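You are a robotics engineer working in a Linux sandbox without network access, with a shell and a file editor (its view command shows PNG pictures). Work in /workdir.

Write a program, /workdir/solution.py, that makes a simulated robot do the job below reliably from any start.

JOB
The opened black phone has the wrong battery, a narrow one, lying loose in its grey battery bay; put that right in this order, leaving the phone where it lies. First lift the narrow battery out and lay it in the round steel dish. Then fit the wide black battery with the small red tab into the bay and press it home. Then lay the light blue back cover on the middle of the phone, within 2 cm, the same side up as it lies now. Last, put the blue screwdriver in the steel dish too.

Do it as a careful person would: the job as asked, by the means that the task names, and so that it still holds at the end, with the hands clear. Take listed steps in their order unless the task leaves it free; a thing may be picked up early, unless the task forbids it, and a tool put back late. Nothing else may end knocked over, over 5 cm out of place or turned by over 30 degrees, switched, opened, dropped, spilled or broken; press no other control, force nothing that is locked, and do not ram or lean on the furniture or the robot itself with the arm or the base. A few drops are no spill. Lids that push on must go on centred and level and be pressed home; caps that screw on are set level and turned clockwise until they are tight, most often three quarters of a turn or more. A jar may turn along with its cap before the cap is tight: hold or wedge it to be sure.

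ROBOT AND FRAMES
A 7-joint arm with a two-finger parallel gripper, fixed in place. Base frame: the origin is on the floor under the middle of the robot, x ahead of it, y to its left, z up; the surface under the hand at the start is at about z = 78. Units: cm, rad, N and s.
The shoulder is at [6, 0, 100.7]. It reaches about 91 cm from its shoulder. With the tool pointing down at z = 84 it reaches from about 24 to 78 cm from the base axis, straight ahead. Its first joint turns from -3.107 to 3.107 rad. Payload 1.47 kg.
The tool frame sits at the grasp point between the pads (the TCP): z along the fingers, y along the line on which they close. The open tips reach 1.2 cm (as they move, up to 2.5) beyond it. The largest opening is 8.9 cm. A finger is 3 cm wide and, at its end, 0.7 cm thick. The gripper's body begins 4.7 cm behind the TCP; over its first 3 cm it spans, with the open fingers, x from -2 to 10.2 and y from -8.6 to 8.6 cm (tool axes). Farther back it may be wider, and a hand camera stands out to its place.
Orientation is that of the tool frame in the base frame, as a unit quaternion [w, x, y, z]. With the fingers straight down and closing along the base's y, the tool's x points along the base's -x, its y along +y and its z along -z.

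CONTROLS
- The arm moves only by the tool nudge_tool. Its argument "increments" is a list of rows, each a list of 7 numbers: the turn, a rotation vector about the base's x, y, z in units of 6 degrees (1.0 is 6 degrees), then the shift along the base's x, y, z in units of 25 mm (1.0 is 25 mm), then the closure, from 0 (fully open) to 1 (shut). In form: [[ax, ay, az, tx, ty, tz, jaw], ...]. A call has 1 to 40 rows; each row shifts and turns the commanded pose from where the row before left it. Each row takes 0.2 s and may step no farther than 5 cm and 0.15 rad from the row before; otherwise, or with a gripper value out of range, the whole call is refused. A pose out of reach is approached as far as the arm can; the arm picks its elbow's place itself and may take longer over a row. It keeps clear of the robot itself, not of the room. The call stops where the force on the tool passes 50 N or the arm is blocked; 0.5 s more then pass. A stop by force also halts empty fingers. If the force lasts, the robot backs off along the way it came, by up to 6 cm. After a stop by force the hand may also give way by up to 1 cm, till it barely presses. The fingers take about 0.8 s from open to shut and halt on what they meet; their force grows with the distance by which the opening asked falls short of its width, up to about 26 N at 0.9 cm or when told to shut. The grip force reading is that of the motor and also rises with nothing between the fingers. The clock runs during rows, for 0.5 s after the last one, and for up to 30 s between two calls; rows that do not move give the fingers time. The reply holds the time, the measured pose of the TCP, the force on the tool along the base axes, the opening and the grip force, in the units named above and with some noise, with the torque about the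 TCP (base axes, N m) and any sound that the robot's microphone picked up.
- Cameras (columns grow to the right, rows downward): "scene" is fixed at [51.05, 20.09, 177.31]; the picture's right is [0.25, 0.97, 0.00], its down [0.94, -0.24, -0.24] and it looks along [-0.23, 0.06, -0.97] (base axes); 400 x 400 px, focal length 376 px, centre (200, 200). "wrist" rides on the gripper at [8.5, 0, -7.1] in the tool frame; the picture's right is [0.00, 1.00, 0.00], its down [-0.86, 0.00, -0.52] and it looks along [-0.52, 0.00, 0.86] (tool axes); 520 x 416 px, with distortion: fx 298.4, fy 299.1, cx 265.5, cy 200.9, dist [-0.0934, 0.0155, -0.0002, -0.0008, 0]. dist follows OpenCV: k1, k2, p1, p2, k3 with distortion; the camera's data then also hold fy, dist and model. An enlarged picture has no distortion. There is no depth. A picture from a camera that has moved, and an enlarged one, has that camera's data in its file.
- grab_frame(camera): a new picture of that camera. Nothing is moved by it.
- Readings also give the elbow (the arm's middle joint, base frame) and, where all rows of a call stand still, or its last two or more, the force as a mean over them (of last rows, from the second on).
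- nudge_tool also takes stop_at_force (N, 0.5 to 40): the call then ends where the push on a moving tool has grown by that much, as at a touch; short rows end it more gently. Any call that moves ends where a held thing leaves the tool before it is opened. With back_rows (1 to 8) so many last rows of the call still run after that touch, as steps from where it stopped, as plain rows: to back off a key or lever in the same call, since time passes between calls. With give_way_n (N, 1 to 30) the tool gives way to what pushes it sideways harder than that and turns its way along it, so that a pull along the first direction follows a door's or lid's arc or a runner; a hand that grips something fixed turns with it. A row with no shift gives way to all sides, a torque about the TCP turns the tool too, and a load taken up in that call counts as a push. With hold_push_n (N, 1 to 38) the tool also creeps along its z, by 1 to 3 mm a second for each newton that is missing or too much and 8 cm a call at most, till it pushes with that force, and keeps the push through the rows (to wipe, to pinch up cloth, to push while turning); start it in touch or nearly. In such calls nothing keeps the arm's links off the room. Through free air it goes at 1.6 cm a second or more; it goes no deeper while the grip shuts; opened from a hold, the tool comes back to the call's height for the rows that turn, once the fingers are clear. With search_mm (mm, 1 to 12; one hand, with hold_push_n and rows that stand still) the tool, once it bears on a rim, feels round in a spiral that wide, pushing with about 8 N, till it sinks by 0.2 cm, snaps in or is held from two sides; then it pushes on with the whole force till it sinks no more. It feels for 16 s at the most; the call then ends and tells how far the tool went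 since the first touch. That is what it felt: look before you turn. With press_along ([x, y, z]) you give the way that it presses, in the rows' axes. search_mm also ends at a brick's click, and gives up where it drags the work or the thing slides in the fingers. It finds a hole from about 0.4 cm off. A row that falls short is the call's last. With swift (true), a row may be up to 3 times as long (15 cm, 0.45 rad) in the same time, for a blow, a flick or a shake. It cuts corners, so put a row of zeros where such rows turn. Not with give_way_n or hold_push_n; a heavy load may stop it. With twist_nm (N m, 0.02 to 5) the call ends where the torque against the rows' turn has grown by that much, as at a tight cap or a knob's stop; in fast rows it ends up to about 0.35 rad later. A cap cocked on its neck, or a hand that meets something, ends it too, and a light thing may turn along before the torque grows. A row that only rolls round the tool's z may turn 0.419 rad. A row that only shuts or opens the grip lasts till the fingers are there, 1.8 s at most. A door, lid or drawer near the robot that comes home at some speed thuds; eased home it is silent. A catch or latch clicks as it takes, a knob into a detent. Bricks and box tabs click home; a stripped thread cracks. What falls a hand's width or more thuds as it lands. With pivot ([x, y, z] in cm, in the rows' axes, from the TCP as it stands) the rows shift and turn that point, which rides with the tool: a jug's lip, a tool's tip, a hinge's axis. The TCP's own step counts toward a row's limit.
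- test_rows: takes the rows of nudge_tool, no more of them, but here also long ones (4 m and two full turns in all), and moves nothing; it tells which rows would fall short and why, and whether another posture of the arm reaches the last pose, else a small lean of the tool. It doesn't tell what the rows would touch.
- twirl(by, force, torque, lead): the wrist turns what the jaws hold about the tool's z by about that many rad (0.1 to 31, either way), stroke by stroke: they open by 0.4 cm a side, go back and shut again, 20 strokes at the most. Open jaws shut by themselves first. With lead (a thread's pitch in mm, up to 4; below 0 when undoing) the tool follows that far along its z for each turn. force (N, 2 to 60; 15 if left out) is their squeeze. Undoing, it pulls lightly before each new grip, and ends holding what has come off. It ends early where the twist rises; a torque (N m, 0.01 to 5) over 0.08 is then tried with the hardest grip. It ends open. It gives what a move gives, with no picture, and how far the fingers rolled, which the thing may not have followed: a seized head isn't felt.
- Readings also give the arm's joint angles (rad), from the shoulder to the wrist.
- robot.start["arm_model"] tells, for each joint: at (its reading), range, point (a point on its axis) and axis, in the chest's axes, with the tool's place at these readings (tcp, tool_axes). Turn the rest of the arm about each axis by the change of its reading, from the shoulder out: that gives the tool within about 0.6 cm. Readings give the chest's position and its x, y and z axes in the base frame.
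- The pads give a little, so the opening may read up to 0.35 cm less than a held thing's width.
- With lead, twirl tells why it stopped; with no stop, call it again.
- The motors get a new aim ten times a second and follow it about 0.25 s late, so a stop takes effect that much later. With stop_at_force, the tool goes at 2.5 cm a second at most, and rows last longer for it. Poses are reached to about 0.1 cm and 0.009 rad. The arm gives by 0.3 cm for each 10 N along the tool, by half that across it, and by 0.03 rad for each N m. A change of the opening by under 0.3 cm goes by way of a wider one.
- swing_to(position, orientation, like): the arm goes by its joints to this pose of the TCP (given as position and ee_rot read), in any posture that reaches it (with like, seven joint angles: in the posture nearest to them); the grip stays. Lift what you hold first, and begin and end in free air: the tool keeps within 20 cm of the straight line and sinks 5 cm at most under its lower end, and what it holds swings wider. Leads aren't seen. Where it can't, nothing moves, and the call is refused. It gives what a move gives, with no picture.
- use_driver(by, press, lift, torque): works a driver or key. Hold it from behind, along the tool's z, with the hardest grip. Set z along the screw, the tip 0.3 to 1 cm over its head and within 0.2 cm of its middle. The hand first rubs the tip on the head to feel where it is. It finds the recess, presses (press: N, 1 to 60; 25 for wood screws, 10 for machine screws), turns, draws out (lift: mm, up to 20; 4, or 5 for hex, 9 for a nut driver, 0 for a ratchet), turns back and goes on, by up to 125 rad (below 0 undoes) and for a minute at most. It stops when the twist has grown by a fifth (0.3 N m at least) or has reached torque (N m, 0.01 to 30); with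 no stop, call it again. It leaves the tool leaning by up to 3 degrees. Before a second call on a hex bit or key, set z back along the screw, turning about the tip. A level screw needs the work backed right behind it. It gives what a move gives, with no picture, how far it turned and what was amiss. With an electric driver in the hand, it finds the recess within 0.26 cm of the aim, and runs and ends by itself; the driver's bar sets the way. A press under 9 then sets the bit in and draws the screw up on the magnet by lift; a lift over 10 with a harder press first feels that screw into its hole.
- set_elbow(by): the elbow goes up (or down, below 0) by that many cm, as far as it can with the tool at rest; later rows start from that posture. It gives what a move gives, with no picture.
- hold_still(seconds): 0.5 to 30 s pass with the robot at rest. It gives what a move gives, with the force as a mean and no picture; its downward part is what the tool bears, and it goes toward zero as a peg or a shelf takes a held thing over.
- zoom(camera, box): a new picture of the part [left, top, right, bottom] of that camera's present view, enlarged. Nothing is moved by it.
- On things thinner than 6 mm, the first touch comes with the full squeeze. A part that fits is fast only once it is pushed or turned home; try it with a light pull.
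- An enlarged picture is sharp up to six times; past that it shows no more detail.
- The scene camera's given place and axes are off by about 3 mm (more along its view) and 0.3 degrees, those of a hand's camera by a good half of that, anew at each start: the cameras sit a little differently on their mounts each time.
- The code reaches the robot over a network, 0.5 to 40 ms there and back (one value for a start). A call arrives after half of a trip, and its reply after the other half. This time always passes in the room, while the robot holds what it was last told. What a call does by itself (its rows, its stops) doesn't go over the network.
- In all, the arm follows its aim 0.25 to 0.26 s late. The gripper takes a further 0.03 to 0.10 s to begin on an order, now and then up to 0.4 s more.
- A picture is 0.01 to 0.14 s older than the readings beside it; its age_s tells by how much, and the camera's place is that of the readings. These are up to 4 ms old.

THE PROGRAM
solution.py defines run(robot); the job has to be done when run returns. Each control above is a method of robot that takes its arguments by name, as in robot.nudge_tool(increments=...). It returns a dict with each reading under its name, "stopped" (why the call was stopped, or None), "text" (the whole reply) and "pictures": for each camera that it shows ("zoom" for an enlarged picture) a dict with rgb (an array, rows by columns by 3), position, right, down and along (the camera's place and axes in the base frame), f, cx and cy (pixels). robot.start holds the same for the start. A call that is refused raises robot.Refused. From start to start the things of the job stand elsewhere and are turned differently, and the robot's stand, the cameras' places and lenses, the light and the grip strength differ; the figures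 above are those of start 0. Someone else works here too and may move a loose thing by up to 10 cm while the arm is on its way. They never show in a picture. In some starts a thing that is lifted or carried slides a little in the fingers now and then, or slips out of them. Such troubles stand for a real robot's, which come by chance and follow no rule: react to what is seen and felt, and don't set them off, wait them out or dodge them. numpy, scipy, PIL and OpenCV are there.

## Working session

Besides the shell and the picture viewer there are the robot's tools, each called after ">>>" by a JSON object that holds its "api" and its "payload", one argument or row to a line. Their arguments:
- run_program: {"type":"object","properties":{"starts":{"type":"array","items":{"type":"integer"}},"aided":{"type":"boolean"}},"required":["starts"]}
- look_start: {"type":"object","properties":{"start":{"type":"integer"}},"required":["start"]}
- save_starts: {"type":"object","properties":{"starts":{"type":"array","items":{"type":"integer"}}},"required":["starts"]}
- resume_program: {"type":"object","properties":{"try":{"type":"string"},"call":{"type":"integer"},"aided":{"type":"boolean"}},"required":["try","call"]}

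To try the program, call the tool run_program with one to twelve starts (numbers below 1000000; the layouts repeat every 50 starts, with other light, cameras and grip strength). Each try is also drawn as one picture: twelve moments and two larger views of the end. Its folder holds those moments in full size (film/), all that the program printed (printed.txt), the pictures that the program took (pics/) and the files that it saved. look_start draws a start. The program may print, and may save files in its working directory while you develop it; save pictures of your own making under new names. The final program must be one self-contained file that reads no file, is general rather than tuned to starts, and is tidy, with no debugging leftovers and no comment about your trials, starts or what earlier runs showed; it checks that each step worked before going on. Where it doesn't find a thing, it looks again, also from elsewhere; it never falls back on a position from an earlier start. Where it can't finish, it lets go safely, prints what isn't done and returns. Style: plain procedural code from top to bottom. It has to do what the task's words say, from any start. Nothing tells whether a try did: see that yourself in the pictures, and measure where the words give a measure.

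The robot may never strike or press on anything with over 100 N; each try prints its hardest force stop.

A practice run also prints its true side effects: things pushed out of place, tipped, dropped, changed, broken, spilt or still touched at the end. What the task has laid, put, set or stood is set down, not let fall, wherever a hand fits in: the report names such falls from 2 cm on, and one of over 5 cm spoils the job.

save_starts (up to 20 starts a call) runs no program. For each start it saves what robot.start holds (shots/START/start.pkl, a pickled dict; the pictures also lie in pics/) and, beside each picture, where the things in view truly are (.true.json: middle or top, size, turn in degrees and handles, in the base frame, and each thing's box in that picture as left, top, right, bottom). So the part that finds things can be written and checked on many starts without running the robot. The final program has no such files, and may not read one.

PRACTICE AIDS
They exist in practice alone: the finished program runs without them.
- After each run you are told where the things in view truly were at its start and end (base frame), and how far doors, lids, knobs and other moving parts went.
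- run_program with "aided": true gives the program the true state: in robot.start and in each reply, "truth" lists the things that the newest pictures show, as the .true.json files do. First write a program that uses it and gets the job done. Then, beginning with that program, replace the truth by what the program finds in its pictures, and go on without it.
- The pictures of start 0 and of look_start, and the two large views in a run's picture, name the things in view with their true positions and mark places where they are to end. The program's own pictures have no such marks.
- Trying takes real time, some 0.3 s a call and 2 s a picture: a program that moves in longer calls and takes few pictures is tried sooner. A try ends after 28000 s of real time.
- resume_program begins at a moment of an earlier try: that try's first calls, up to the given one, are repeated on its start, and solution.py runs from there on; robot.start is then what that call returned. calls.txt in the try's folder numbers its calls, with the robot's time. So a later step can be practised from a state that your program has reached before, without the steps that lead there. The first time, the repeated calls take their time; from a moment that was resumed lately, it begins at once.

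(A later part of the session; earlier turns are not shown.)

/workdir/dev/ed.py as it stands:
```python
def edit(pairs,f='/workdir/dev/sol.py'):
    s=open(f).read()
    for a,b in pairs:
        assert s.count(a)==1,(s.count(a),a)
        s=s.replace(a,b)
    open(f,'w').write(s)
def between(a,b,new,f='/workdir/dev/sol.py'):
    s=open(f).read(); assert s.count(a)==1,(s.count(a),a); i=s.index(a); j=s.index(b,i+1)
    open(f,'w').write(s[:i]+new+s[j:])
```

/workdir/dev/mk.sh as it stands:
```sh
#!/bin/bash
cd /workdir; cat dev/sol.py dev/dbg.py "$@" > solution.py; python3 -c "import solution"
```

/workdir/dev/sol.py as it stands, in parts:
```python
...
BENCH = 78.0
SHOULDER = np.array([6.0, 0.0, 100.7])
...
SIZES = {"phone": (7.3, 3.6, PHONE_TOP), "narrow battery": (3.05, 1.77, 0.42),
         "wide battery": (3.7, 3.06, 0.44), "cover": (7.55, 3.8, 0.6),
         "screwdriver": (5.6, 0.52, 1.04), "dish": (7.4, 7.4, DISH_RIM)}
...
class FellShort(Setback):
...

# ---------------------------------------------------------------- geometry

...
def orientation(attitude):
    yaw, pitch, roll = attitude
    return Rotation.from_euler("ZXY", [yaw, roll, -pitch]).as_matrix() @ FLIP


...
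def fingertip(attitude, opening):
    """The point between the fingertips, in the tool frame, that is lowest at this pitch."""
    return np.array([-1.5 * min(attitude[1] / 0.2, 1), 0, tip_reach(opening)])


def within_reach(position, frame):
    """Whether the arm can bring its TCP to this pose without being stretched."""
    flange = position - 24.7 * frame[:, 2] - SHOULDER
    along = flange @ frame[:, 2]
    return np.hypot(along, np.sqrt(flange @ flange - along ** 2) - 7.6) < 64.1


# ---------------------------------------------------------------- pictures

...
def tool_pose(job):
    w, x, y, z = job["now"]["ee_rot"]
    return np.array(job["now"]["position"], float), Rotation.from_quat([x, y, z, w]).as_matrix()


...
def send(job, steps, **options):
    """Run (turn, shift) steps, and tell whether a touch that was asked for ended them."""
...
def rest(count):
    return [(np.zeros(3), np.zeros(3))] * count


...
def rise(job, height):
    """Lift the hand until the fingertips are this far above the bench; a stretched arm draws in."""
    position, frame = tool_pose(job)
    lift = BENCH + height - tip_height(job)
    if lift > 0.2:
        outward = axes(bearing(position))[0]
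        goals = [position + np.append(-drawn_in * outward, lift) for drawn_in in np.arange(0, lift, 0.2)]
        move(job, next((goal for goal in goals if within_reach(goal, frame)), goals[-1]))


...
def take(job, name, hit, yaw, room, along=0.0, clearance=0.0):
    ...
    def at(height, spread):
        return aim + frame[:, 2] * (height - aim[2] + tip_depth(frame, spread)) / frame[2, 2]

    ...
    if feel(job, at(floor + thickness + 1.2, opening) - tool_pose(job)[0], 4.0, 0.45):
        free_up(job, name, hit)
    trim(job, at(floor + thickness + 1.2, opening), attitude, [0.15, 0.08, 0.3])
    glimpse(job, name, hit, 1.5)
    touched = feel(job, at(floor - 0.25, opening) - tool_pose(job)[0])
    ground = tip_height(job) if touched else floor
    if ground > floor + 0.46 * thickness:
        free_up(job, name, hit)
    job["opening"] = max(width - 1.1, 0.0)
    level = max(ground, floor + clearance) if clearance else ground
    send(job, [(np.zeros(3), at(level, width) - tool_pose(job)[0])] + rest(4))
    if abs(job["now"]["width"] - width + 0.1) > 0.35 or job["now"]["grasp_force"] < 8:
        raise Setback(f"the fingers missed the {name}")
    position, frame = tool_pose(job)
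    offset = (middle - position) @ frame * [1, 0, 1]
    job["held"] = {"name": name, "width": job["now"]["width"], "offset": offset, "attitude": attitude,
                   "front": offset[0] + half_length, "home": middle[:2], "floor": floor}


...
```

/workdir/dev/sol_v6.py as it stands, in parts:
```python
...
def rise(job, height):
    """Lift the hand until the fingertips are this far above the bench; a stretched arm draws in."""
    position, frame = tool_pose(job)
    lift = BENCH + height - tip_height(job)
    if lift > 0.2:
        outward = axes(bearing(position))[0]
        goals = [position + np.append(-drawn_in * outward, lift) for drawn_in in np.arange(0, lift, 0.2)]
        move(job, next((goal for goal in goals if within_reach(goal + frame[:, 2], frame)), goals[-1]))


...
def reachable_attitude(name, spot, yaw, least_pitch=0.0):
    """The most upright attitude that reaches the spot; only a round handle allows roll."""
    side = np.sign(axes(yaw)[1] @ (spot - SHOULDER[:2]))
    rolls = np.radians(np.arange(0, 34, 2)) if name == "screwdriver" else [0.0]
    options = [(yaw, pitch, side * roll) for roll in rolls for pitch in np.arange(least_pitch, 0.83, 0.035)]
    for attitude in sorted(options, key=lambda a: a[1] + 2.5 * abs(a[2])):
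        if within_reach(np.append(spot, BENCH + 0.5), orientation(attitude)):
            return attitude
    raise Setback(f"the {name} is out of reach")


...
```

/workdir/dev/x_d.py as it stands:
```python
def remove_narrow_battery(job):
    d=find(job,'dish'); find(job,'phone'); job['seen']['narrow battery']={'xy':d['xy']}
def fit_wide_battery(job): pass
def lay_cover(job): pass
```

>>> {"api": "run_program", "payload": {
  "starts": [16,66,116,166],
  "aided": true
}}

```text
start 16: the program ran to its end; ended at 241 s after 78 calls; force stops 0; side effects: none; picture: runs/034_start16/film.png
truly, at the start (base frame, cm): thin old battery middle [37.4, 51.6, 78.5], turned -45.0 degrees; steel parts dish middle [62.5, 22.8, 80.1], turned 180.0 degrees; opened phone middle [37.5, 51.6, 78.4], turned -45.0 degrees; phone back cover middle [4.4, 69.2, 78.3], turned -45.0 degrees; blue screwdriver middle [58.0, 64.9, 78.5], turned -143.0 degrees; phone battery middle [42.4, 38.2, 78.2], turned -45.0 degrees; board cover middle [41.1, 55.2, 78.6], turned -45.0 degrees; usb plug middle [23.3, 82.2, 110.0], turned 153.0 degrees
truly, at the end (base frame, cm): thin old battery middle [37.4, 51.6, 78.5], turned -45.0 degrees; steel parts dish middle [62.5, 22.8, 80.1], turned 180.0 degrees; opened phone middle [37.5, 51.6, 78.4], turned -45.0 degrees; phone back cover middle [4.4, 69.2, 78.3], turned -45.0 degrees; blue screwdriver middle [62.3, 23.2, 78.9], turned 24.0 degrees; phone battery middle [42.4, 38.2, 78.2], turned -45.0 degrees; usb plug middle [92.7, 36.2, 79.1], turned -45.0 degrees; tape scrap middle [77.3, 53.7, 78.1], turned -130.0 degrees; board cover middle [41.1, 55.2, 78.6], turned -45.0 degrees; charger switch middle [95.3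, 38.8, 82.0], turned to -9.0 degrees (shut -9.0, open 9.0); charging cable middle [51.6, 59.6, 78.2]; spares case middle [75.7, 58.8, 80.5], turned -62.0 degrees; short old battery middle [71.8, 60.2, 79.5], turned -43.0 degrees; yellow parts tray middle [70.5, 60.2, 79.0], turned -48.0 degrees; empty pouch middle [80.7, 56.8, 79.5], turned -32.0 degrees; bench charger middle [96.9, 40.4, 79.8], turned -45.0 degrees
truly, parts that move: charger switch turns from -9 (shut) to 9 (open) degrees: -9 at the start, -9 to -9 on the way, -9 at the end; phone power button slides from 0 (shut) to 1 (open) mm: -0 at the start, -0 to -0 on the way, -0 at the end
[15] Setback: the fingers missed the screwdriver
[30] ends [1.35, 4.8] [58.3, 65.1, 78.5] [58.34, 63.15, 81.4]
[31] Setback: the screwdriver left the fingers
[47] ends [1.25, 4.4] [58.2, 65.3, 78.5] [58.23, 63.32, 81.26]
[49] Setback: the screwdriver left the fingers
[64] ends [1.05, 4.5] [59.4, 63.2, 78.5] [59.35, 61.46, 81.18]
[67] ends [1.15, 4.45] [61.7, 32.2, 83.3] [60.24, 31.55, 86.19]
[78] calls 78 cpu 86

start 66: the program ran to its end; ended at 105 s after 29 calls; force stops 0; side effects: none; picture: runs/034_start66/film.png
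truly, at the start (base frame, cm): thin old battery middle [37.4, 51.6, 78.5], turned -45.0 degrees; steel parts dish middle [62.5, 22.8, 80.1], turned 180.0 degrees; opened phone middle [37.5, 51.6, 78.4], turned -45.0 degrees; phone back cover middle [4.4, 69.2, 78.3], turned -45.0 degrees; blue screwdriver middle [58.0, 64.9, 78.5], turned -143.0 degrees; phone battery middle [42.4, 38.2, 78.2], turned -45.0 degrees; board cover middle [41.1, 55.2, 78.6], turned -45.0 degrees; charging cable middle [51.6, 59.6, 78.2]
truly, at the end (base frame, cm): thin old battery middle [37.4, 51.6, 78.5], turned -45.0 degrees; steel parts dish middle [62.5, 22.8, 80.1], turned 180.0 degrees; opened phone middle [37.5, 51.6, 78.4], turned -45.0 degrees; phone back cover middle [4.4, 69.2, 78.3], turned -45.0 degrees; blue screwdriver middle [62.4, 23.3, 78.9], turned 118.0 degrees; phone battery middle [42.4, 38.2, 78.2], turned -45.0 degrees; usb plug middle [92.7, 36.2, 79.1], turned -45.0 degrees; tape scrap middle [77.3, 53.7, 78.1], turned -130.0 degrees; board cover middle [41.1, 55.2, 78.6], turned -45.0 degrees; charging cable middle [51.6, 59.6, 78.2]; spares case middle [75.7, 58.8, 80.5], turned -62.0 degrees; short old battery middle [71.8, 60.2, 79.5], turned -43.0 degrees; yellow parts tray middle [70.5, 60.2, 79.0], turned -48.0 degrees; rubber band middle [68.3, 61.9, 80.4], turned -17.0 degrees; empty pouch middle [80.7, 56.8, 79.5], turned -32.0 degrees; flex cable middle [80.0, 58.2, 80.1], turned -20.0 degrees
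truly, parts that move: charger switch turns from -9 (shut) to 9 (open) degrees: -9 at the start, -9 to -9 on the way, -9 at the end; phone power button slides from 0 (shut) to 1 (open) mm: -0 at the start, -0 to -0 on the way, -0 at the end
[16] ends [1.4, 4.7] [58.0, 65.1, 78.5] [58.51, 62.84, 81.16]
[19] ends [1.4, 4.35] [61.7, 32.3, 83.3] [59.81, 31.28, 86.05]
[29] calls 29 cpu 48

start 116: the program ran to its end; ended at 187 s after 57 calls; force stops 0; side effects: none; picture: runs/034_start116/film.png
truly, at the start (base frame, cm): thin old battery middle [37.4, 51.6, 78.5], turned -45.0 degrees; steel parts dish middle [62.5, 22.8, 80.1], turned 180.0 degrees; opened phone middle [37.5, 51.6, 78.4], turned -45.0 degrees; phone back cover middle [4.4, 69.2, 78.3], turned -45.0 degrees; blue screwdriver middle [58.0, 64.9, 78.5], turned -143.0 degrees; usb plug middle [23.3, 82.2, 110.0], turned 153.0 degrees
truly, at the end (base frame, cm): thin old battery middle [37.4, 51.6, 78.5], turned -45.0 degrees; steel parts dish middle [62.5, 22.8, 80.1], turned 180.0 degrees; opened phone middle [37.5, 51.6, 78.4], turned -45.0 degrees; phone back cover middle [4.4, 69.2, 78.3], turned -45.0 degrees; blue screwdriver middle [62.7, 23.0, 78.9], turned 112.0 degrees; phone battery middle [42.4, 38.2, 78.2], turned -45.0 degrees; usb plug middle [92.7, 36.2, 79.1], turned -45.0 degrees; tape scrap middle [77.3, 53.7, 78.1], turned -130.0 degrees; board cover middle [41.1, 55.2, 78.6], turned -45.0 degrees; charging cable middle [51.6, 59.6, 78.2]; spares case middle [75.7, 58.8, 80.5], turned -62.0 degrees; short old battery middle [71.8, 60.2, 79.5], turned -43.0 degrees; yellow parts tray middle [70.5, 60.2, 79.0], turned -48.0 degrees; rubber band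 middle [68.3, 61.9, 80.4], turned -17.0 degrees; empty pouch middle [80.7, 56.8, 79.5], turned -32.0 degrees; flex cable middle [80.0, 58.2, 80.1], turned -20.0 degrees
truly, parts that move: phone power button slides from 0 (shut) to 1 (open) mm: -0 at the start, -0 to -0 on the way, -0 at the end
[15] Setback: the fingers missed the screwdriver
[29] Setback: a move ended early: stopped in row 5: the held thing left the tool; the commanded pose is now the measured one
[43] ends [1.2, 4.25] [58.6, 65.4, 78.5] [58.72, 63.07, 81.11]
[46] ends [1.25, 4.25] [61.9, 32.0, 83.2] [59.89, 31.16, 86.02]
[57] calls 57 cpu 65

start 166: the program ran to its end; ended at 153 s after 46 calls; force stops 0; side effects: none; picture: runs/034_start166/film.png
truly, at the start (base frame, cm): thin old battery middle [37.4, 51.6, 78.5], turned -45.0 degrees; steel parts dish middle [62.5, 22.8, 80.1], turned 180.0 degrees; opened phone middle [37.5, 51.6, 78.4], turned -45.0 degrees; phone back cover middle [4.4, 69.2, 78.3], turned -45.0 degrees; blue screwdriver middle [58.0, 64.9, 78.5], turned -143.0 degrees; phone battery middle [42.4, 38.2, 78.2], turned -45.0 degrees; board cover middle [41.1, 55.2, 78.6], turned -45.0 degrees; charging cable middle [51.6, 59.6, 78.2]
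truly, at the end (base frame, cm): thin old battery middle [37.4, 51.6, 78.5], turned -45.0 degrees; steel parts dish middle [62.5, 22.8, 80.1], turned 180.0 degrees; opened phone middle [37.5, 51.6, 78.4], turned -45.0 degrees; phone back cover middle [4.4, 69.2, 78.3], turned -45.0 degrees; blue screwdriver middle [62.7, 22.7, 78.9], turned 26.0 degrees; phone battery middle [42.4, 38.2, 78.2], turned -45.0 degrees; tape scrap middle [77.3, 53.7, 78.1], turned -130.0 degrees; board cover middle [41.1, 55.2, 78.6], turned -45.0 degrees; charging cable middle [51.6, 59.6, 78.2]; spares case middle [75.7, 58.8, 80.5], turned -62.0 degrees; short old battery middle [71.8, 60.2, 79.5], turned -43.0 degrees; yellow parts tray middle [70.5, 60.2, 79.0], turned -48.0 degrees; rubber band middle [68.3, 61.9, 80.4], turned -17.0 degrees; empty pouch middle [80.7, 56.8, 79.5], turned -32.0 degrees; flex cable middle [80.0, 58.2, 80.1], turned -20.0 degrees; rubber band middle [67.9, 63.1, 80.2], turned -45.0 degrees
truly, parts that move: phone power button slides from 0 (shut) to 1 (open) mm: -0 at the start, -0 to -0 on the way, -0 at the end
[16] ends [1.65, 4.75] [58.4, 65.2, 78.5] [58.5, 63.3, 81.3]
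[17] Setback: the screwdriver left the fingers
[33] ends [1.25, 4.3] [59.2, 65.5, 78.5] [59.18, 63.47, 81.15]
[36] ends [1.35, 4.25] [62.0, 32.1, 83.1] [60.22, 31.32, 86.06]
[46] calls 46 cpu 64
```

```bash
cd /workdir && cp dev/sol_v5.py solution.py; for s in 16 66 116 166; do echo == $s; grep -E "identify screw|took|Setback|handle|glimpse screw|jaw1.00|n3[0-9] .*stopped|n4[0-9] .*stopped" runs/034_start$s/log.txt | grep -v "stop stopped" | cut -c1-165 | head -32; done; ls runs/034_start16/pics | grep wrist.png
```

```text
== 16
>   [9] identify screwdriver 0.95 0 [57.8, 64.88] ([-0.2, -0.02], 0.5) 78.0
>     handle [2.0, 0.0, 0.0]
>   [13] glimpse screwdriver 0.97
15 nudge n5 d[-0.01, -0.15, -0.19] jaw1.00 -> [58.31, 62.97, 81.67] w0.0 g15.4 f[-1.9, 0.2, 4.4] q[0.6, 1.3, 0.5, 0.7, 0.1, 0.8, -1.5] 
> Setback: the fingers missed the screwdriver
>   [23] identify screwdriver 0.95 0 [58.1, 64.86] ([-0.1, -0.14], 1.0) 78.0
>     handle [2.0, 0.0, 0.0]
>   [27] glimpse screwdriver 0.97
28 nudge n37 d[0.2, 1.64, -2.44] jaw0.69 -> [58.56, 62.78, 81.34] w2.68 g0.0 f[0.5, 0.3, 1.4] q[0.6, 1.3, 0.5, 0.7, -0.1, 0.7, -1.3] stopped in row 37: the force on 
29 nudge n5 d[-0.22, 0.34, -0.26] jaw1.00 -> [58.34, 63.15, 81.4] w0.81 g19.8 f[0.4, -1.5, 4.2] q[0.6, 1.3, 0.5, 0.7, -0.1, 0.7, -1.3] 
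>   [29] took screwdriver tip 0.28 0.81 19.8 [0.1, -0.0, 3.45] [112.54, 28.07, -18.33]
31 nudge n5 d[0.0, 0.0, 4.97] jaw1.00 -> [58.13, 63.16, 82.8] w0.0 g16.0 f[0.5, 1.4, 2.2] q[0.6, 1.2, 0.5, 0.8, -0.1, 0.7, -1.3] stopped in row 3: the held thing lef
> Setback: the screwdriver left the fingers
>   [38] identify screwdriver 0.96 0 [58.13, 65.15] ([-0.17, -0.05], 0.0) 78.0
>   [40] identify screwdriver 0.95 0 [58.13, 65.15] ([-0.17, -0.05], 0.0) 78.0
>     handle [2.0, 0.0, 0.0]
>   [44] glimpse screwdriver 0.98
45 nudge n38 d[0.23, 1.52, -2.59] jaw0.73 -> [58.31, 63.03, 81.31] w2.34 g0.1 f[0.6, 0.2, 0.5] q[0.6, 1.3, 0.6, 0.7, -0.3, 0.7, -1.3] stopped in row 36: the force on
46 nudge n5 d[-0.09, 0.27, -0.22] jaw1.00 -> [58.23, 63.32, 81.26] w0.94 g20.0 f[0.1, -0.2, 2.6] q[0.6, 1.3, 0.6, 0.7, -0.3, 0.7, -1.3] 
>   [46] took screwdriver tip 0.11 0.94 20.0 [0.17, -0.0, 3.34] [113.27, 28.07, -18.33]
48 nudge n5 d[-0.13, -0.15, 4.98] jaw1.00 -> [58.05, 63.12, 86.01] w0.79 g19.9 f[-0.5, 0.1, -0.4] q[0.6, 1.2, 0.6, 0.7, -0.3, 0.8, -1.2] 
49 nudge n24 d[1.85, -31.74, 0.23] jaw1.00 -> [58.46, 59.59, 86.26] w0.0 g14.5 f[0.3, -0.9, 0.9] q[0.5, 1.1, 0.6, 1.1, -0.3, 0.6, -1.0] stopped in row 7: the held th
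> Setback: the screwdriver left the fingers
>   [55] identify screwdriver 0.93 1 [59.53, 63.28] ([-0.17, -0.02], 89.5) 78.0
>   [57] identify screwdriver 0.92 1 [59.53, 63.28] ([-0.17, -0.02], 89.5) 78.0
>     handle [2.0, 0.0, 0.0]
>   [61] glimpse screwdriver 0.98
62 nudge n37 d[0.29, 1.5, -2.48] jaw0.77 -> [59.46, 61.48, 81.25] w2.0 g0.1 f[0.5, -0.9, 1.4] q[0.6, 1.3, 0.6, 0.7, -0.4, 0.8, -1.2] stopped in row 37: the force on 
63 nudge n5 d[-0.09, 0.03, -0.17] jaw1.00 -> [59.35, 61.46, 81.18] w0.96 g20.4 f[1.0, -0.4, 2.6] q[0.6, 1.3, 0.6, 0.7, -0.4, 0.8, -1.2] 
>   [63] took screwdriver tip 0.05 0.96 20.4 [0.31, 0.0, 3.21] [113.5, 24.06, -18.33]
65 nudge n5 d[0.0, 0.0, 5.0] jaw1.00 -> [59.28, 61.41, 86.04] w0.91 g20.4 f[-0.9, -1.1, -0.6] q[0.6, 1.2, 0.6, 0.7, -0.4, 0.8, -1.2] 
66 nudge n24 d[0.97, -29.89, 0.14] jaw1.00 -> [60.24, 31.55, 86.19] w0.88 g20.5 f[0.5, 0.7, 0.2] q[0.5, 0.4, 0.1, 2.0, -0.2, 0.3, 0.3] 
== 66
>   [9] identify screwdriver 0.94 0 [57.99, 64.91] ([-0.01, 0.01], 0.5) 78.0
>     handle [2.0, 0.0, 0.0]
>   [13] glimpse screwdriver 0.95
14 nudge n40 d[-0.11, 2.12, -2.34] jaw0.69 -> [58.62, 62.56, 81.37] w2.7 g0.0 f[-0.2, 0.2, 0.4] q[0.5, 1.4, 0.7, 0.7, -0.1, 0.8, -1.5] stopped in row 40: the force o
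15 nudge n5 d[-0.13, 0.27, -0.26] jaw1.00 -> [58.51, 62.84, 81.16] w1.01 g27.6 f[-1.1, 0.3, 1.8] q[0.5, 1.4, 0.7, 0.7, -0.1, 0.8, -1.5] 
>   [15] took screwdriver tip 0.01 1.01 27.6 [0.07, -0.0, 3.49] [116.04, 36.1, -18.33]
17 nudge n5 d[-0.13, -0.15, 4.99] jaw1.00 -> [58.35, 62.53, 86.09] w1.01 g27.5 f[-0.4, -0.2, -0.3] q[0.5, 1.3, 0.7, 0.8, -0.1, 0.8, -1.5] 
18 nudge n24 d[1.32, -31.31, 0.06] jaw1.00 -> [59.81, 31.28, 86.05] w1.01 g28.4 f[0.3, 0.0, 0.6] q[0.9, 0.4, -0.4, 2.1, 0.2, -0.0, 0.0] 
20 nudge n7 d[0.77, -9.14, 0.1] jaw1.00 -> [60.46, 22.27, 86.2] w1.01 g27.6 f[0.1, 0.1, -0.1] q[0.4, 0.3, -0.0, 2.3, 0.2, -0.1, -0.2] 
22 nudge n9 d[0.12, -0.13, -3.3] jaw1.00 -> [60.65, 22.08, 82.75] w1.01 g27.4 f[-1.0, 0.4, -0.4] q[0.4, 0.4, 0.1, 2.3, 0.2, -0.2, -0.2] 
23 nudge n3 d[-0.07, 0.06, -0.45] jaw1.00 -> [60.51, 22.17, 82.41] w1.01 g28.0 f[0.3, -0.6, 0.8] q[0.4, 0.4, 0.1, 2.3, 0.2, -0.2, -0.2] 
24 nudge n27 d[0.0, 0.0, -1.6] jaw1.00 -> [60.56, 22.15, 81.75] w1.01 g28.2 f[-0.1, 0.7, -0.2] q[0.4, 0.4, 0.1, 2.3, 0.2, -0.2, -0.2] stopped in row 14: the force on
>   [28] identify screwdriver 0.91 1 [62.44, 23.35] ([0.04, 0.05], 0.0) 78.4
== 116
>   [9] identify screwdriver 0.96 0 [58.01, 64.77] ([0.01, -0.13], 0.5) 78.0
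>     handle [2.0, 0.0, 0.0]
>   [13] glimpse screwdriver 0.95
15 nudge n5 d[-0.02, -0.04, -0.19] jaw1.00 -> [58.67, 62.84, 81.67] w0.0 g22.9 f[-0.3, -0.1, 5.6] q[0.6, 1.3, 0.4, 0.7, 0.2, 0.8, -1.6] 
> Setback: the fingers missed the screwdriver
>   [23] identify screwdriver 0.96 0 [58.25, 65.0] ([0.05, -0.1], -1.0) 78.0
>     handle [2.0, 0.0, 0.0]
>   [27] glimpse screwdriver 0.96
28 nudge n38 d[0.42, 1.45, -2.55] jaw0.69 -> [58.38, 63.23, 81.35] w2.76 g0.0 f[0.6, 0.6, 1.1] q[0.7, 1.3, 0.3, 0.7, -0.0, 0.7, -1.3] stopped in row 38: the force on
29 nudge n5 d[0.01, 0.11, -0.27] jaw1.00 -> [58.4, 63.38, 81.65] w0.0 g22.9 f[-1.0, 0.4, 0.6] q[0.7, 1.3, 0.3, 0.7, -0.0, 0.7, -1.3] stopped in row 5: the held thing
> Setback: a move ended early: stopped in row 5: the held thing left the tool; the commanded pose is now the measured one
>   [36] identify screwdriver 0.96 0 [58.68, 65.31] ([0.08, -0.19], -0.5) 78.0
>     handle [2.0, 0.0, 0.0]
>   [40] glimpse screwdriver 0.96
42 nudge n5 d[0.09, -0.09, -0.11] jaw1.00 -> [58.72, 63.07, 81.11] w1.06 g28.4 f[0.1, -0.6, -1.0] q[0.6, 1.3, 0.6, 0.7, -0.1, 0.7, -1.4] 
>   [42] took screwdriver tip -0.06 1.06 28.4 [0.17, 0.0, 3.42] [113.5, 34.09, -18.33]
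44 nudge n5 d[0.0, 0.0, 5.0] jaw1.00 -> [58.71, 63.06, 86.04] w1.06 g28.0 f[-0.4, 0.7, 0.0] q[0.6, 1.3, 0.6, 0.7, -0.1, 0.8, -1.4] 
45 nudge n24 d[1.11, -31.9, 0.07] jaw1.00 -> [59.89, 31.16, 86.02] w1.06 g28.1 f[0.3, -0.2, -0.2] q[0.9, 0.4, -0.3, 2.1, 0.1, 0.0, 0.1] 
47 nudge n7 d[0.76, -9.15, 0.09] jaw1.00 -> [60.64, 22.04, 86.16] w1.06 g27.9 f[0.7, -0.3, 0.3] q[0.5, 0.3, -0.0, 2.3, 0.2, -0.0, -0.2] 
49 nudge n9 d[0.01, -0.03, -3.3] jaw1.00 -> [60.67, 21.94, 82.86] w1.06 g28.0 f[0.7, 0.2, -1.6] q[0.4, 0.4, 0.0, 2.3, 0.2, -0.1, -0.2] 
50 nudge n3 d[-0.02, 0.07, -0.6] jaw1.00 -> [60.53, 22.09, 82.27] w1.06 g28.0 f[-0.2, -0.6, -0.3] q[0.4, 0.4, 0.0, 2.3, 0.2, -0.1, -0.2] 
51 nudge n2 d[0.07, -0.05, -0.01] jaw1.00 -> [60.65, 22.07, 82.29] w1.06 g27.8 f[-0.2, 0.5, -0.2] q[0.4, 0.4, 0.0, 2.3, 0.2, -0.1, -0.2] 
52 nudge n27 d[0.0, 0.0, -1.6] jaw1.00 -> [60.68, 22.02, 81.69] w1.06 g28.2 f[0.5, -0.1, -0.2] q[0.4, 0.4, 0.0, 2.3, 0.2, -0.1, -0.2] stopped in row 13: the force on
>   [56] identify screwdriver 0.87 1 [62.64, 22.9] ([-0.06, -0.1], -0.5) 78.4
== 166
>   [9] identify screwdriver 0.95 0 [58.17, 64.98] ([0.17, 0.08], 0.5) 78.0
>     handle [2.0, 0.0, 0.0]
>   [13] glimpse screwdriver 0.98
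14 nudge n38 d[0.29, 1.53, -2.54] jaw0.65 -> [58.59, 63.08, 81.4] w3.09 g0.3 f[-0.3, -0.6, 0.7] q[0.6, 1.3, 0.5, 0.7, -0.1, 0.7, -1.3] stopped in row 37: the force o
15 nudge n5 d[-0.09, 0.26, -0.31] jaw1.00 -> [58.5, 63.3, 81.3] w0.85 g27.9 f[0.6, -0.1, 3.0] q[0.6, 1.3, 0.5, 0.7, -0.1, 0.7, -1.3] 
>   [15] took screwdriver tip 0.17 0.85 27.9 [0.19, -0.0, 3.41] [110.31, 28.07, -18.33]
17 nudge n5 d[0.0, 0.0, 4.99] jaw1.00 -> [58.3, 63.44, 83.52] w0.0 g19.7 f[-0.8, -0.1, 1.2] q[0.6, 1.2, 0.5, 0.7, -0.1, 0.7, -1.3] stopped in row 3: the held thing l
> Setback: the screwdriver left the fingers
>   [24] identify screwdriver 0.96 0 [59.17, 65.53] ([0.17, 0.03], 0.5) 78.0
>   [26] identify screwdriver 0.96 0 [59.16, 65.57] ([0.16, 0.07], 0.5) 78.0
>     handle [2.0, 0.0, 0.0]
>   [30] glimpse screwdriver 0.98
32 nudge n5 d[-0.1, -0.2, -0.16] jaw1.00 -> [59.18, 63.47, 81.15] w1.02 g28.0 f[0.1, -0.1, -0.1] q[0.6, 1.3, 0.6, 0.7, -0.2, 0.7, -1.3] 
>   [32] took screwdriver tip -0.01 1.02 28.0 [0.22, -0.0, 3.41] [108.77, 32.09, -18.33]
34 nudge n5 d[0.0, 0.0, 4.99] jaw1.00 -> [59.14, 63.49, 86.21] w0.88 g27.7 f[-0.5, -0.2, 1.1] q[0.6, 1.3, 0.6, 0.7, -0.2, 0.7, -1.2] 
35 nudge n23 d[1.04, -32.21, -0.07] jaw1.00 -> [60.22, 31.32, 86.06] w0.88 g28.1 f[0.0, 0.1, -0.8] q[0.7, 0.4, -0.2, 2.1, -0.1, 0.1, 0.3] 
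37 nudge n7 d[0.7, -9.26, 0.08] jaw1.00 -> [60.91, 22.06, 86.15] w0.88 g27.5 f[0.1, -0.3, -0.1] q[0.4, 0.3, -0.0, 2.2, 0.0, 0.0, 0.0] 
39 nudge n9 d[0.01, 0.0, -3.26] jaw1.00 -> [60.97, 22.08, 83.0] w0.88 g27.8 f[-0.8, 0.4, 0.4] q[0.4, 0.4, -0.0, 2.2, 0.0, -0.0, 0.0] 
40 nudge n3 d[-0.05, -0.02, -0.71] jaw1.00 -> [60.86, 21.95, 82.24] w0.88 g27.7 f[-0.6, 0.3, -0.6] q[0.3, 0.4, 0.0, 2.2, 0.0, -0.1, -0.0] 
41 nudge n27 d[0.0, 0.0, -1.6] jaw1.00 -> [60.93, 22.01, 81.89] w0.88 g27.7 f[-0.1, 0.3, 0.4] q[0.4, 0.4, 0.0, 2.2, 0.0, -0.1, -0.0] stopped in row 11: the force on 
>   [45] identify screwdriver 0.91 1 [62.89, 22.63] ([0.19, -0.07], 89.5) 78.4
000_wrist.png
018_wrist.png
037_wrist.png
041_wrist.png
058_wrist.png
062_wrist.png
079_wrist.png
083_wrist.png
086_wrist.png
088_wrist.png
```

```bash
cd /workdir && cp dev/sol.py dev/sol_skew.py && cp dev/sol_v6.py dev/sol.py && python3 - <<'EOF'
import sys; sys.path.insert(0,'dev')
from ed import *
between('def within_reach(','# ------','''def within_reach(position, frame):
    """Whether the arm can bring its TCP to this pose without being stretched."""
    flange = position - 24.7 * frame[:, 2] - SHOULDER
    along = flange @ frame[:, 2]
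    return np.hypot(along, np.sqrt(flange @ flange - along ** 2) - 7.6) < 64.2


''')
edit([("within_reach(goal + frame[:, 2], frame)","within_reach(goal, frame)"),
("""        if within_reach(np.append(spot, BENCH + 0.5), orientation(attitude)):
""","""        frame, tip = orientation(attitude), fingertip(attitude, 2 * SIZES[name][1] + 1)
        if within_reach(np.append(spot, BENCH + 0.5) - frame @ tip, frame):
"""),
("""    job["opening"] = max(width - 1.1, 0.0)
    level = max(ground, floor + clearance) if clearance else ground
    send(job, [(np.zeros(3), at(level, width) - tool_pose(job)[0])] + rest(4))
""","""    level = max(ground, floor + clearance) if clearance else ground
    if abs(attitude[2]) > 0.1:      # a rolled hand gets low enough only once the fingers are nearly shut
        job["opening"] = width + 0.3
        send(job, [(np.zeros(3), at(level, width) - tool_pose(job)[0])] + rest(2))
    job["opening"] = max(width - 1.1, 0.0)
    send(job, [(np.zeros(3), at(level, width) - tool_pose(job)[0])] + rest(4))
""")])
EOF
diff dev/sol_v6.py dev/sol.py; dev/mk.sh dev/x_d.py
```

```text
110,112c110,112
< def within_reach(tip, frame):
<     """Whether the arm can bring its fingertips to this point without being stretched."""
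<     flange = tip - 27.2 * frame[:, 2] - SHOULDER
---
> def within_reach(position, frame):
>     """Whether the arm can bring its TCP to this pose without being stretched."""
>     flange = position - 24.7 * frame[:, 2] - SHOULDER
114c114
<     return np.hypot(along, np.sqrt(flange @ flange - along ** 2) - 7.6) < 63.3
---
>     return np.hypot(along, np.sqrt(flange @ flange - along ** 2) - 7.6) < 64.2
352c352
<         move(job, next((goal for goal in goals if within_reach(goal + frame[:, 2], frame)), goals[-1]))
---
>         move(job, next((goal for goal in goals if within_reach(goal, frame)), goals[-1]))
603c603,604
<         if within_reach(np.append(spot, BENCH + 0.5), orientation(attitude)):
---
>         frame, tip = orientation(attitude), fingertip(attitude, 2 * SIZES[name][1] + 1)
>         if within_reach(np.append(spot, BENCH + 0.5) - frame @ tip, frame):
721d721
<     job["opening"] = max(width - 1.1, 0.0)
722a723,726
>     if abs(attitude[2]) > 0.1:      # a rolled hand gets low enough only once the fingers are nearly shut
>         job["opening"] = width + 0.3
>         send(job, [(np.zeros(3), at(level, width) - tool_pose(job)[0])] + rest(2))
>     job["opening"] = max(width - 1.1, 0.0)
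```

>>> {"api": "run_program", "payload": {
  "starts": [16,66,116,166],
  "aided": true
}}

```text
start 16: the program ran to its end; ended at 108 s after 31 calls; force stops 0; side effects: none; picture: runs/035_start16/film.png
truly, at the start (base frame, cm): thin old battery middle [37.4, 51.6, 78.5], turned -45.0 degrees; steel parts dish middle [62.5, 22.8, 80.1], turned 180.0 degrees; opened phone middle [37.5, 51.6, 78.4], turned -45.0 degrees; phone back cover middle [4.4, 69.2, 78.3], turned -45.0 degrees; blue screwdriver middle [58.0, 64.9, 78.5], turned -143.0 degrees; phone battery middle [42.4, 38.2, 78.2], turned -45.0 degrees; board cover middle [41.1, 55.2, 78.6], turned -45.0 degrees; usb plug middle [23.3, 82.2, 110.0], turned 153.0 degrees
truly, at the end (base frame, cm): thin old battery middle [37.4, 51.6, 78.5], turned -45.0 degrees; steel parts dish middle [62.5, 22.8, 80.1], turned 180.0 degrees; opened phone middle [37.5, 51.6, 78.4], turned -45.0 degrees; phone back cover middle [4.4, 69.2, 78.3], turned -45.0 degrees; blue screwdriver middle [62.5, 22.7, 78.9], turned 111.0 degrees; phone battery middle [42.4, 38.2, 78.2], turned -45.0 degrees; usb plug middle [92.7, 36.2, 79.1], turned -45.0 degrees; tape scrap middle [77.3, 53.7, 78.1], turned -130.0 degrees; board cover middle [41.1, 55.2, 78.6], turned -45.0 degrees; charger switch middle [95.3, 38.8, 82.0], turned to -9.0 degrees (shut -9.0, open 9.0); charging cable middle [51.6, 59.6, 78.2]; spares case middle [75.7, 58.8, 80.5], turned -62.0 degrees; short old battery middle [71.8, 60.2, 79.5], turned -43.0 degrees; yellow parts tray middle [70.5, 60.2, 79.0], turned -48.0 degrees; empty pouch middle [80.7, 56.8, 79.5], turned -32.0 degrees; bench charger middle [96.9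, 40.4, 79.8], turned -45.0 degrees
truly, parts that move: charger switch turns from -9 (shut) to 9 (open) degrees: -9 at the start, -9 to -9 on the way, -9 at the end; phone power button slides from 0 (shut) to 1 (open) mm: -0 at the start, -0 to -0 on the way, -0 at the end
[18] ends [0.75, 4.4] [57.9, 64.9, 78.5] [58.23, 62.59, 80.82]
[21] ends [0.75, 4.45] [61.4, 31.9, 83.3] [59.56, 31.07, 85.9]
[31] calls 31 cpu 47

start 66: the program ran to its end; ended at 111 s after 31 calls; force stops 0; side effects: none; picture: runs/035_start66/film.png
truly, at the start (base frame, cm): thin old battery middle [37.4, 51.6, 78.5], turned -45.0 degrees; steel parts dish middle [62.5, 22.8, 80.1], turned 180.0 degrees; opened phone middle [37.5, 51.6, 78.4], turned -45.0 degrees; phone back cover middle [4.4, 69.2, 78.3], turned -45.0 degrees; blue screwdriver middle [58.0, 64.9, 78.5], turned -143.0 degrees; phone battery middle [42.4, 38.2, 78.2], turned -45.0 degrees; board cover middle [41.1, 55.2, 78.6], turned -45.0 degrees; charging cable middle [51.6, 59.6, 78.2]
truly, at the end (base frame, cm): thin old battery middle [37.4, 51.6, 78.5], turned -45.0 degrees; steel parts dish middle [62.5, 22.8, 80.1], turned 180.0 degrees; opened phone middle [37.5, 51.6, 78.4], turned -45.0 degrees; phone back cover middle [4.4, 69.2, 78.3], turned -45.0 degrees; blue screwdriver middle [62.6, 22.8, 78.9], turned 112.0 degrees; phone battery middle [42.4, 38.2, 78.2], turned -45.0 degrees; usb plug middle [92.7, 36.2, 79.1], turned -45.0 degrees; tape scrap middle [77.3, 53.7, 78.1], turned -130.0 degrees; board cover middle [41.1, 55.2, 78.6], turned -45.0 degrees; charging cable middle [51.6, 59.6, 78.2]; spares case middle [75.7, 58.8, 80.5], turned -62.0 degrees;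 short old battery middle [71.8, 60.2, 79.5], turned -43.0 degrees; yellow parts tray middle [70.5, 60.2, 79.0], turned -48.0 degrees; rubber band middle [68.3, 61.9, 80.4], turned -17.0 degrees; empty pouch middle [80.7, 56.8, 79.5], turned -32.0 degrees; flex cable middle [80.0, 58.2, 80.1], turned -20.0 degrees
truly, parts that move: charger switch turns from -9 (shut) to 9 (open) degrees: -9 at the start, -9 to -9 on the way, -9 at the end; phone power button slides from 0 (shut) to 1 (open) mm: -0 at the start, -0 to -0 on the way, -0 at the end
[18] ends [0.75, 4.35] [57.9, 64.9, 78.5] [58.15, 62.84, 80.76]
[21] ends [0.8, 4.4] [61.6, 32.0, 83.3] [59.91, 31.29, 85.84]
[31] calls 31 cpu 49

start 116: the program ran to its end; ended at 107 s after 31 calls; force stops 0; side effects: none; picture: runs/035_start116/film.png
truly, at the start (base frame, cm): thin old battery middle [37.4, 51.6, 78.5], turned -45.0 degrees; steel parts dish middle [62.5, 22.8, 80.1], turned 180.0 degrees; opened phone middle [37.5, 51.6, 78.4], turned -45.0 degrees; phone back cover middle [4.4, 69.2, 78.3], turned -45.0 degrees; blue screwdriver middle [58.0, 64.9, 78.5], turned -143.0 degrees; usb plug middle [23.3, 82.2, 110.0], turned 153.0 degrees
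truly, at the end (base frame, cm): thin old battery middle [37.4, 51.6, 78.5], turned -45.0 degrees; steel parts dish middle [62.5, 22.8, 80.1], turned 180.0 degrees; opened phone middle [37.5, 51.6, 78.4], turned -45.0 degrees; phone back cover middle [4.4, 69.2, 78.3], turned -45.0 degrees; blue screwdriver middle [62.9, 22.7, 78.9], turned 111.0 degrees; phone battery middle [42.4, 38.2, 78.2], turned -45.0 degrees; usb plug middle [92.7, 36.2, 79.1], turned -45.0 degrees; tape scrap middle [77.3, 53.7, 78.1], turned -130.0 degrees; board cover middle [41.1, 55.2, 78.6], turned -45.0 degrees; charging cable middle [51.6, 59.6, 78.2]; spares case middle [75.7, 58.8, 80.5], turned -62.0 degrees; short old battery middle [71.8, 60.2, 79.5], turned -43.0 degrees; yellow parts tray middle [70.5, 60.2, 79.0], turned -48.0 degrees; rubber band middle [68.3, 61.9, 80.4], turned -17.0 degrees; empty pouch middle [80.7, 56.8, 79.5], turned -32.0 degrees; flex cable middle [80.0, 58.2, 80.1], turned -20.0 degrees
truly, parts that move: phone power button slides from 0 (shut) to 1 (open) mm: -0 at the start, -0 to -0 on the way, -0 at the end
[18] ends [0.75, 4.15] [57.9, 65.0, 78.5] [58.41, 62.53, 80.75]
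[21] ends [0.9, 4.1] [61.9, 32.0, 83.3] [59.8, 31.23, 85.8]
[31] calls 31 cpu 45

start 166: the program ran to its end; ended at 109 s after 30 calls; force stops 0; side effects: none; picture: runs/035_start166/film.png
truly, at the start (base frame, cm): thin old battery middle [37.4, 51.6, 78.5], turned -45.0 degrees; steel parts dish middle [62.5, 22.8, 80.1], turned 180.0 degrees; opened phone middle [37.5, 51.6, 78.4], turned -45.0 degrees; phone back cover middle [4.4, 69.2, 78.3], turned -45.0 degrees; blue screwdriver middle [58.0, 64.9, 78.5], turned -143.0 degrees; phone battery middle [42.4, 38.2, 78.2], turned -45.0 degrees; board cover middle [41.1, 55.2, 78.6], turned -45.0 degrees; charging cable middle [51.6, 59.6, 78.2]
truly, at the end (base frame, cm): thin old battery middle [37.4, 51.6, 78.5], turned -45.0 degrees; steel parts dish middle [62.5, 22.8, 80.1], turned 180.0 degrees; opened phone middle [37.5, 51.6, 78.4], turned -45.0 degrees; phone back cover middle [4.4, 69.2, 78.3], turned -45.0 degrees; blue screwdriver middle [62.9, 22.8, 78.9], turned 112.0 degrees; phone battery middle [42.4, 38.2, 78.2], turned -45.0 degrees; tape scrap middle [77.3, 53.7, 78.1], turned -130.0 degrees; board cover middle [41.1, 55.2, 78.6], turned -45.0 degrees; charging cable middle [51.6, 59.6, 78.2]; spares case middle [75.7, 58.8, 80.5], turned -62.0 degrees; short old battery middle [71.8, 60.2, 79.5], turned -43.0 degrees; yellow parts tray middle [70.5, 60.2, 79.0], turned -48.0 degrees; rubber band middle [68.3, 61.9, 80.4], turned -17.0 degrees; empty pouch middle [80.7, 56.8, 79.5], turned -32.0 degrees; flex cable middle [80.0, 58.2, 80.1], turned -20.0 degrees
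truly, parts that move: phone power button slides from 0 (shut) to 1 (open) mm: -0 at the start, -0 to -0 on the way, -0 at the end
[17] ends [1.0, 4.15] [58.2, 65.0, 78.5] [58.3, 62.99, 80.78]
[20] ends [1.15, 4.15] [61.9, 31.9, 83.3] [60.36, 31.27, 85.82]
[30] calls 30 cpu 48
```

```bash
cd /workdir && cp dev/sol_v5.py solution.py; for s in 16 66 116 166; do echo == $s; grep -E "identify screw|took|Setback|jaw1.00|jaw0.85|n3[0-9] .*stopped|n4[0-9] .*stopped" runs/035_start$s/log.txt | grep -v "stop stopped" | cut -c1-150 | head -9; done
```

```text
== 16
>   [9] identify screwdriver 0.95 0 [57.85, 64.82] ([-0.15, -0.08], 0.5) 78.0
15 nudge n35 d[0.95, 0.83, -2.42] jaw0.77 -> [58.28, 62.49, 80.94] w1.98 g0.1 f[-0.5, 0.5, 0.2] q[0.9, 1.2, 0.0, 0.7, -0.2, 0.8, -1.2] stopped in row 
16 nudge n3 d[-0.06, 0.09, -0.22] jaw0.85 -> [58.11, 62.53, 80.78] w1.27 g0.1 f[0.2, -0.2, 1.1] q[0.9, 1.2, 0.0, 0.7, -0.2, 0.7, -1.2] 
17 nudge n5 d[0.11, 0.05, -0.06] jaw1.00 -> [58.23, 62.59, 80.82] w0.84 g20.0 f[0.3, 0.9, 2.4] q[0.9, 1.2, 0.0, 0.7, -0.2, 0.8, -1.2] 
>   [17] took screwdriver tip 0.07 0.84 20.0 [1.99, -0.0, 2.53] [127.5, 0.0, -26.0]
19 nudge n5 d[0.0, 0.0, 5.08] jaw1.00 -> [58.21, 62.64, 85.74] w0.84 g19.7 f[0.7, 0.2, -0.1] q[0.9, 1.2, 0.0, 0.7, -0.2, 0.8, -1.3] 
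20 nudge n28 d[1.34, -31.48, 0.16] jaw1.00 -> [59.56, 31.07, 85.9] w0.84 g19.9 f[0.6, 0.1, -0.3] q[0.8, 0.6, -0.3, 1.5, 0.2, 1.0, 0.0] 
22 nudge n7 d[0.96, -8.94, 0.0] jaw1.00 -> [60.52, 22.23, 86.0] w0.84 g19.5 f[-1.3, -0.5, -0.9] q[0.7, 0.5, -0.3, 1.7, 0.2, 1.0, -0.1] 
24 nudge n9 d[0.0, -0.1, -3.35] jaw1.00 -> [60.53, 22.13, 82.56] w0.84 g19.7 f[-0.6, -0.3, -1.0] q[0.7, 0.6, -0.3, 1.7, 0.2, 0.9, -0.1] 
== 66
>   [9] identify screwdriver 0.94 0 [57.94, 64.97] ([-0.06, 0.07], 0.5) 78.0
15 nudge n35 d[0.93, 0.86, -2.47] jaw0.77 -> [58.32, 62.74, 80.99] w2.04 g0.0 f[-0.2, -0.8, 0.2] q[0.8, 1.2, 0.2, 0.7, -0.3, 0.8, -1.2] stopped in row
16 nudge n3 d[-0.13, 0.12, -0.23] jaw0.85 -> [58.15, 62.82, 80.84] w1.34 g0.2 f[0.2, -1.2, 1.6] q[0.8, 1.2, 0.2, 0.7, -0.3, 0.8, -1.2] 
17 nudge n5 d[0.04, 0.04, -0.08] jaw1.00 -> [58.15, 62.84, 80.76] w0.97 g28.1 f[0.5, 0.6, 3.1] q[0.8, 1.2, 0.2, 0.7, -0.3, 0.8, -1.2] 
>   [17] took screwdriver tip -0.06 0.97 28.1 [1.74, 0.0, 2.57] [127.5, 2.01, -26.0]
19 nudge n5 d[0.0, 0.0, 5.12] jaw1.00 -> [58.1, 62.86, 85.76] w0.97 g27.9 f[0.9, -0.2, 0.0] q[0.8, 1.2, 0.2, 0.7, -0.3, 0.8, -1.2] 
20 nudge n28 d[1.75, -31.56, 0.12] jaw1.00 -> [59.91, 31.29, 85.84] w0.97 g28.3 f[0.0, 0.5, -0.4] q[0.6, 0.6, -0.1, 1.5, 0.1, 1.0, 0.1] 
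22 nudge n7 d[0.93, -9.04, 0.04] jaw1.00 -> [60.86, 22.3, 85.84] w0.97 g27.8 f[-0.8, -0.2, -0.2] q[0.5, 0.5, -0.1, 1.7, 0.1, 0.9, -0.0] 
24 nudge n9 d[-0.02, -0.05, -3.21] jaw1.00 -> [60.97, 22.15, 82.59] w0.97 g28.4 f[-0.4, 0.8, 1.1] q[0.5, 0.5, -0.1, 1.7, 0.1, 0.8, -0.0] 
== 116
>   [9] identify screwdriver 0.96 0 [58.01, 64.77] ([0.01, -0.13], 0.5) 78.0
15 nudge n35 d[0.97, 0.73, -2.47] jaw0.77 -> [58.45, 62.54, 80.93] w2.02 g0.0 f[0.8, 0.3, 0.6] q[0.9, 1.3, -0.1, 0.7, -0.1, 0.8, -1.3] stopped in row 
16 nudge n3 d[-0.06, 0.0, -0.23] jaw0.85 -> [58.38, 62.43, 80.77] w1.25 g0.1 f[0.1, -0.1, 0.9] q[0.9, 1.2, -0.1, 0.7, -0.1, 0.8, -1.3] 
17 nudge n5 d[0.01, 0.11, -0.07] jaw1.00 -> [58.41, 62.53, 80.75] w0.94 g28.0 f[0.8, -1.6, 2.4] q[0.9, 1.3, -0.1, 0.7, -0.1, 0.8, -1.3] 
>   [17] took screwdriver tip -0.02 0.94 28.0 [2.02, -0.0, 2.47] [127.5, 0.0, -26.0]
19 nudge n5 d[-0.13, -0.15, 5.09] jaw1.00 -> [58.26, 62.3, 85.64] w0.94 g27.9 f[0.4, -0.1, -0.2] q[0.9, 1.2, -0.0, 0.7, -0.1, 0.8, -1.3] 
20 nudge n28 d[1.45, -31.24, 0.2] jaw1.00 -> [59.8, 31.23, 85.8] w0.94 g27.9 f[-0.8, 0.2, 0.2] q[0.8, 0.7, -0.4, 1.5, 0.3, 1.1, -0.0] 
22 nudge n7 d[0.89, -9.21, 0.04] jaw1.00 -> [60.59, 22.05, 85.77] w0.94 g28.1 f[0.0, -1.1, -0.1] q[0.8, 0.5, -0.4, 1.7, 0.3, 1.0, -0.2] 
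24 nudge n8 d[0.1, -0.03, -3.18] jaw1.00 -> [60.66, 22.02, 82.62] w0.94 g28.0 f[0.5, -0.4, -0.5] q[0.7, 0.6, -0.4, 1.7, 0.3, 0.9, -0.2] 
== 166
>   [9] identify screwdriver 0.95 0 [58.17, 64.98] ([0.17, 0.08], 0.5) 78.0
14 nudge n36 d[0.85, 0.9, -2.6] jaw0.77 -> [58.17, 62.76, 81.07] w2.03 g0.0 f[-0.1, 0.3, 0.9] q[0.8, 1.2, 0.2, 0.7, -0.3, 0.7, -1.2] stopped in row 36
15 nudge n3 d[0.11, 0.22, -0.24] jaw0.85 -> [58.19, 63.0, 80.85] w1.31 g0.0 f[-0.3, -0.7, 2.3] q[0.8, 1.2, 0.2, 0.7, -0.3, 0.7, -1.2] 
16 nudge n5 d[0.09, -0.02, -0.02] jaw1.00 -> [58.3, 62.99, 80.78] w0.94 g28.2 f[-0.4, -0.2, 0.3] q[0.8, 1.3, 0.2, 0.7, -0.3, 0.7, -1.2] 
>   [16] took screwdriver tip -0.08 0.94 28.2 [1.48, 0.0, 2.63] [127.5, 4.01, -26.0]
18 nudge n5 d[-0.13, -0.15, 5.11] jaw1.00 -> [58.16, 62.84, 85.9] w0.94 g27.9 f[0.6, 0.2, -0.9] q[0.8, 1.2, 0.2, 0.7, -0.3, 0.8, -1.3] 
19 nudge n28 d[2.08, -31.54, -0.01] jaw1.00 -> [60.36, 31.27, 85.82] w0.94 g28.2 f[-0.3, 0.2, 0.9] q[0.6, 0.6, -0.1, 1.6, 0.1, 0.9, 0.1] 
21 nudge n7 d[0.87, -9.04, 0.07] jaw1.00 -> [61.18, 22.2, 86.04] w0.94 g28.0 f[-0.4, -0.4, -0.1] q[0.5, 0.5, -0.1, 1.7, 0.1, 0.9, -0.1] 
23 nudge n9 d[0.05, 0.03, -3.4] jaw1.00 -> [61.27, 22.2, 82.57] w0.94 g27.7 f[-0.5, -0.1, -0.4] q[0.5, 0.5, -0.1, 1.8, 0.1, 0.8, -0.1] 
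```

```bash
cd /workdir && cp dev/sol.py dev/sol_v7.py && dev/mk.sh && awk 'length>115' dev/sol.py | wc -l
```

```text
0
```

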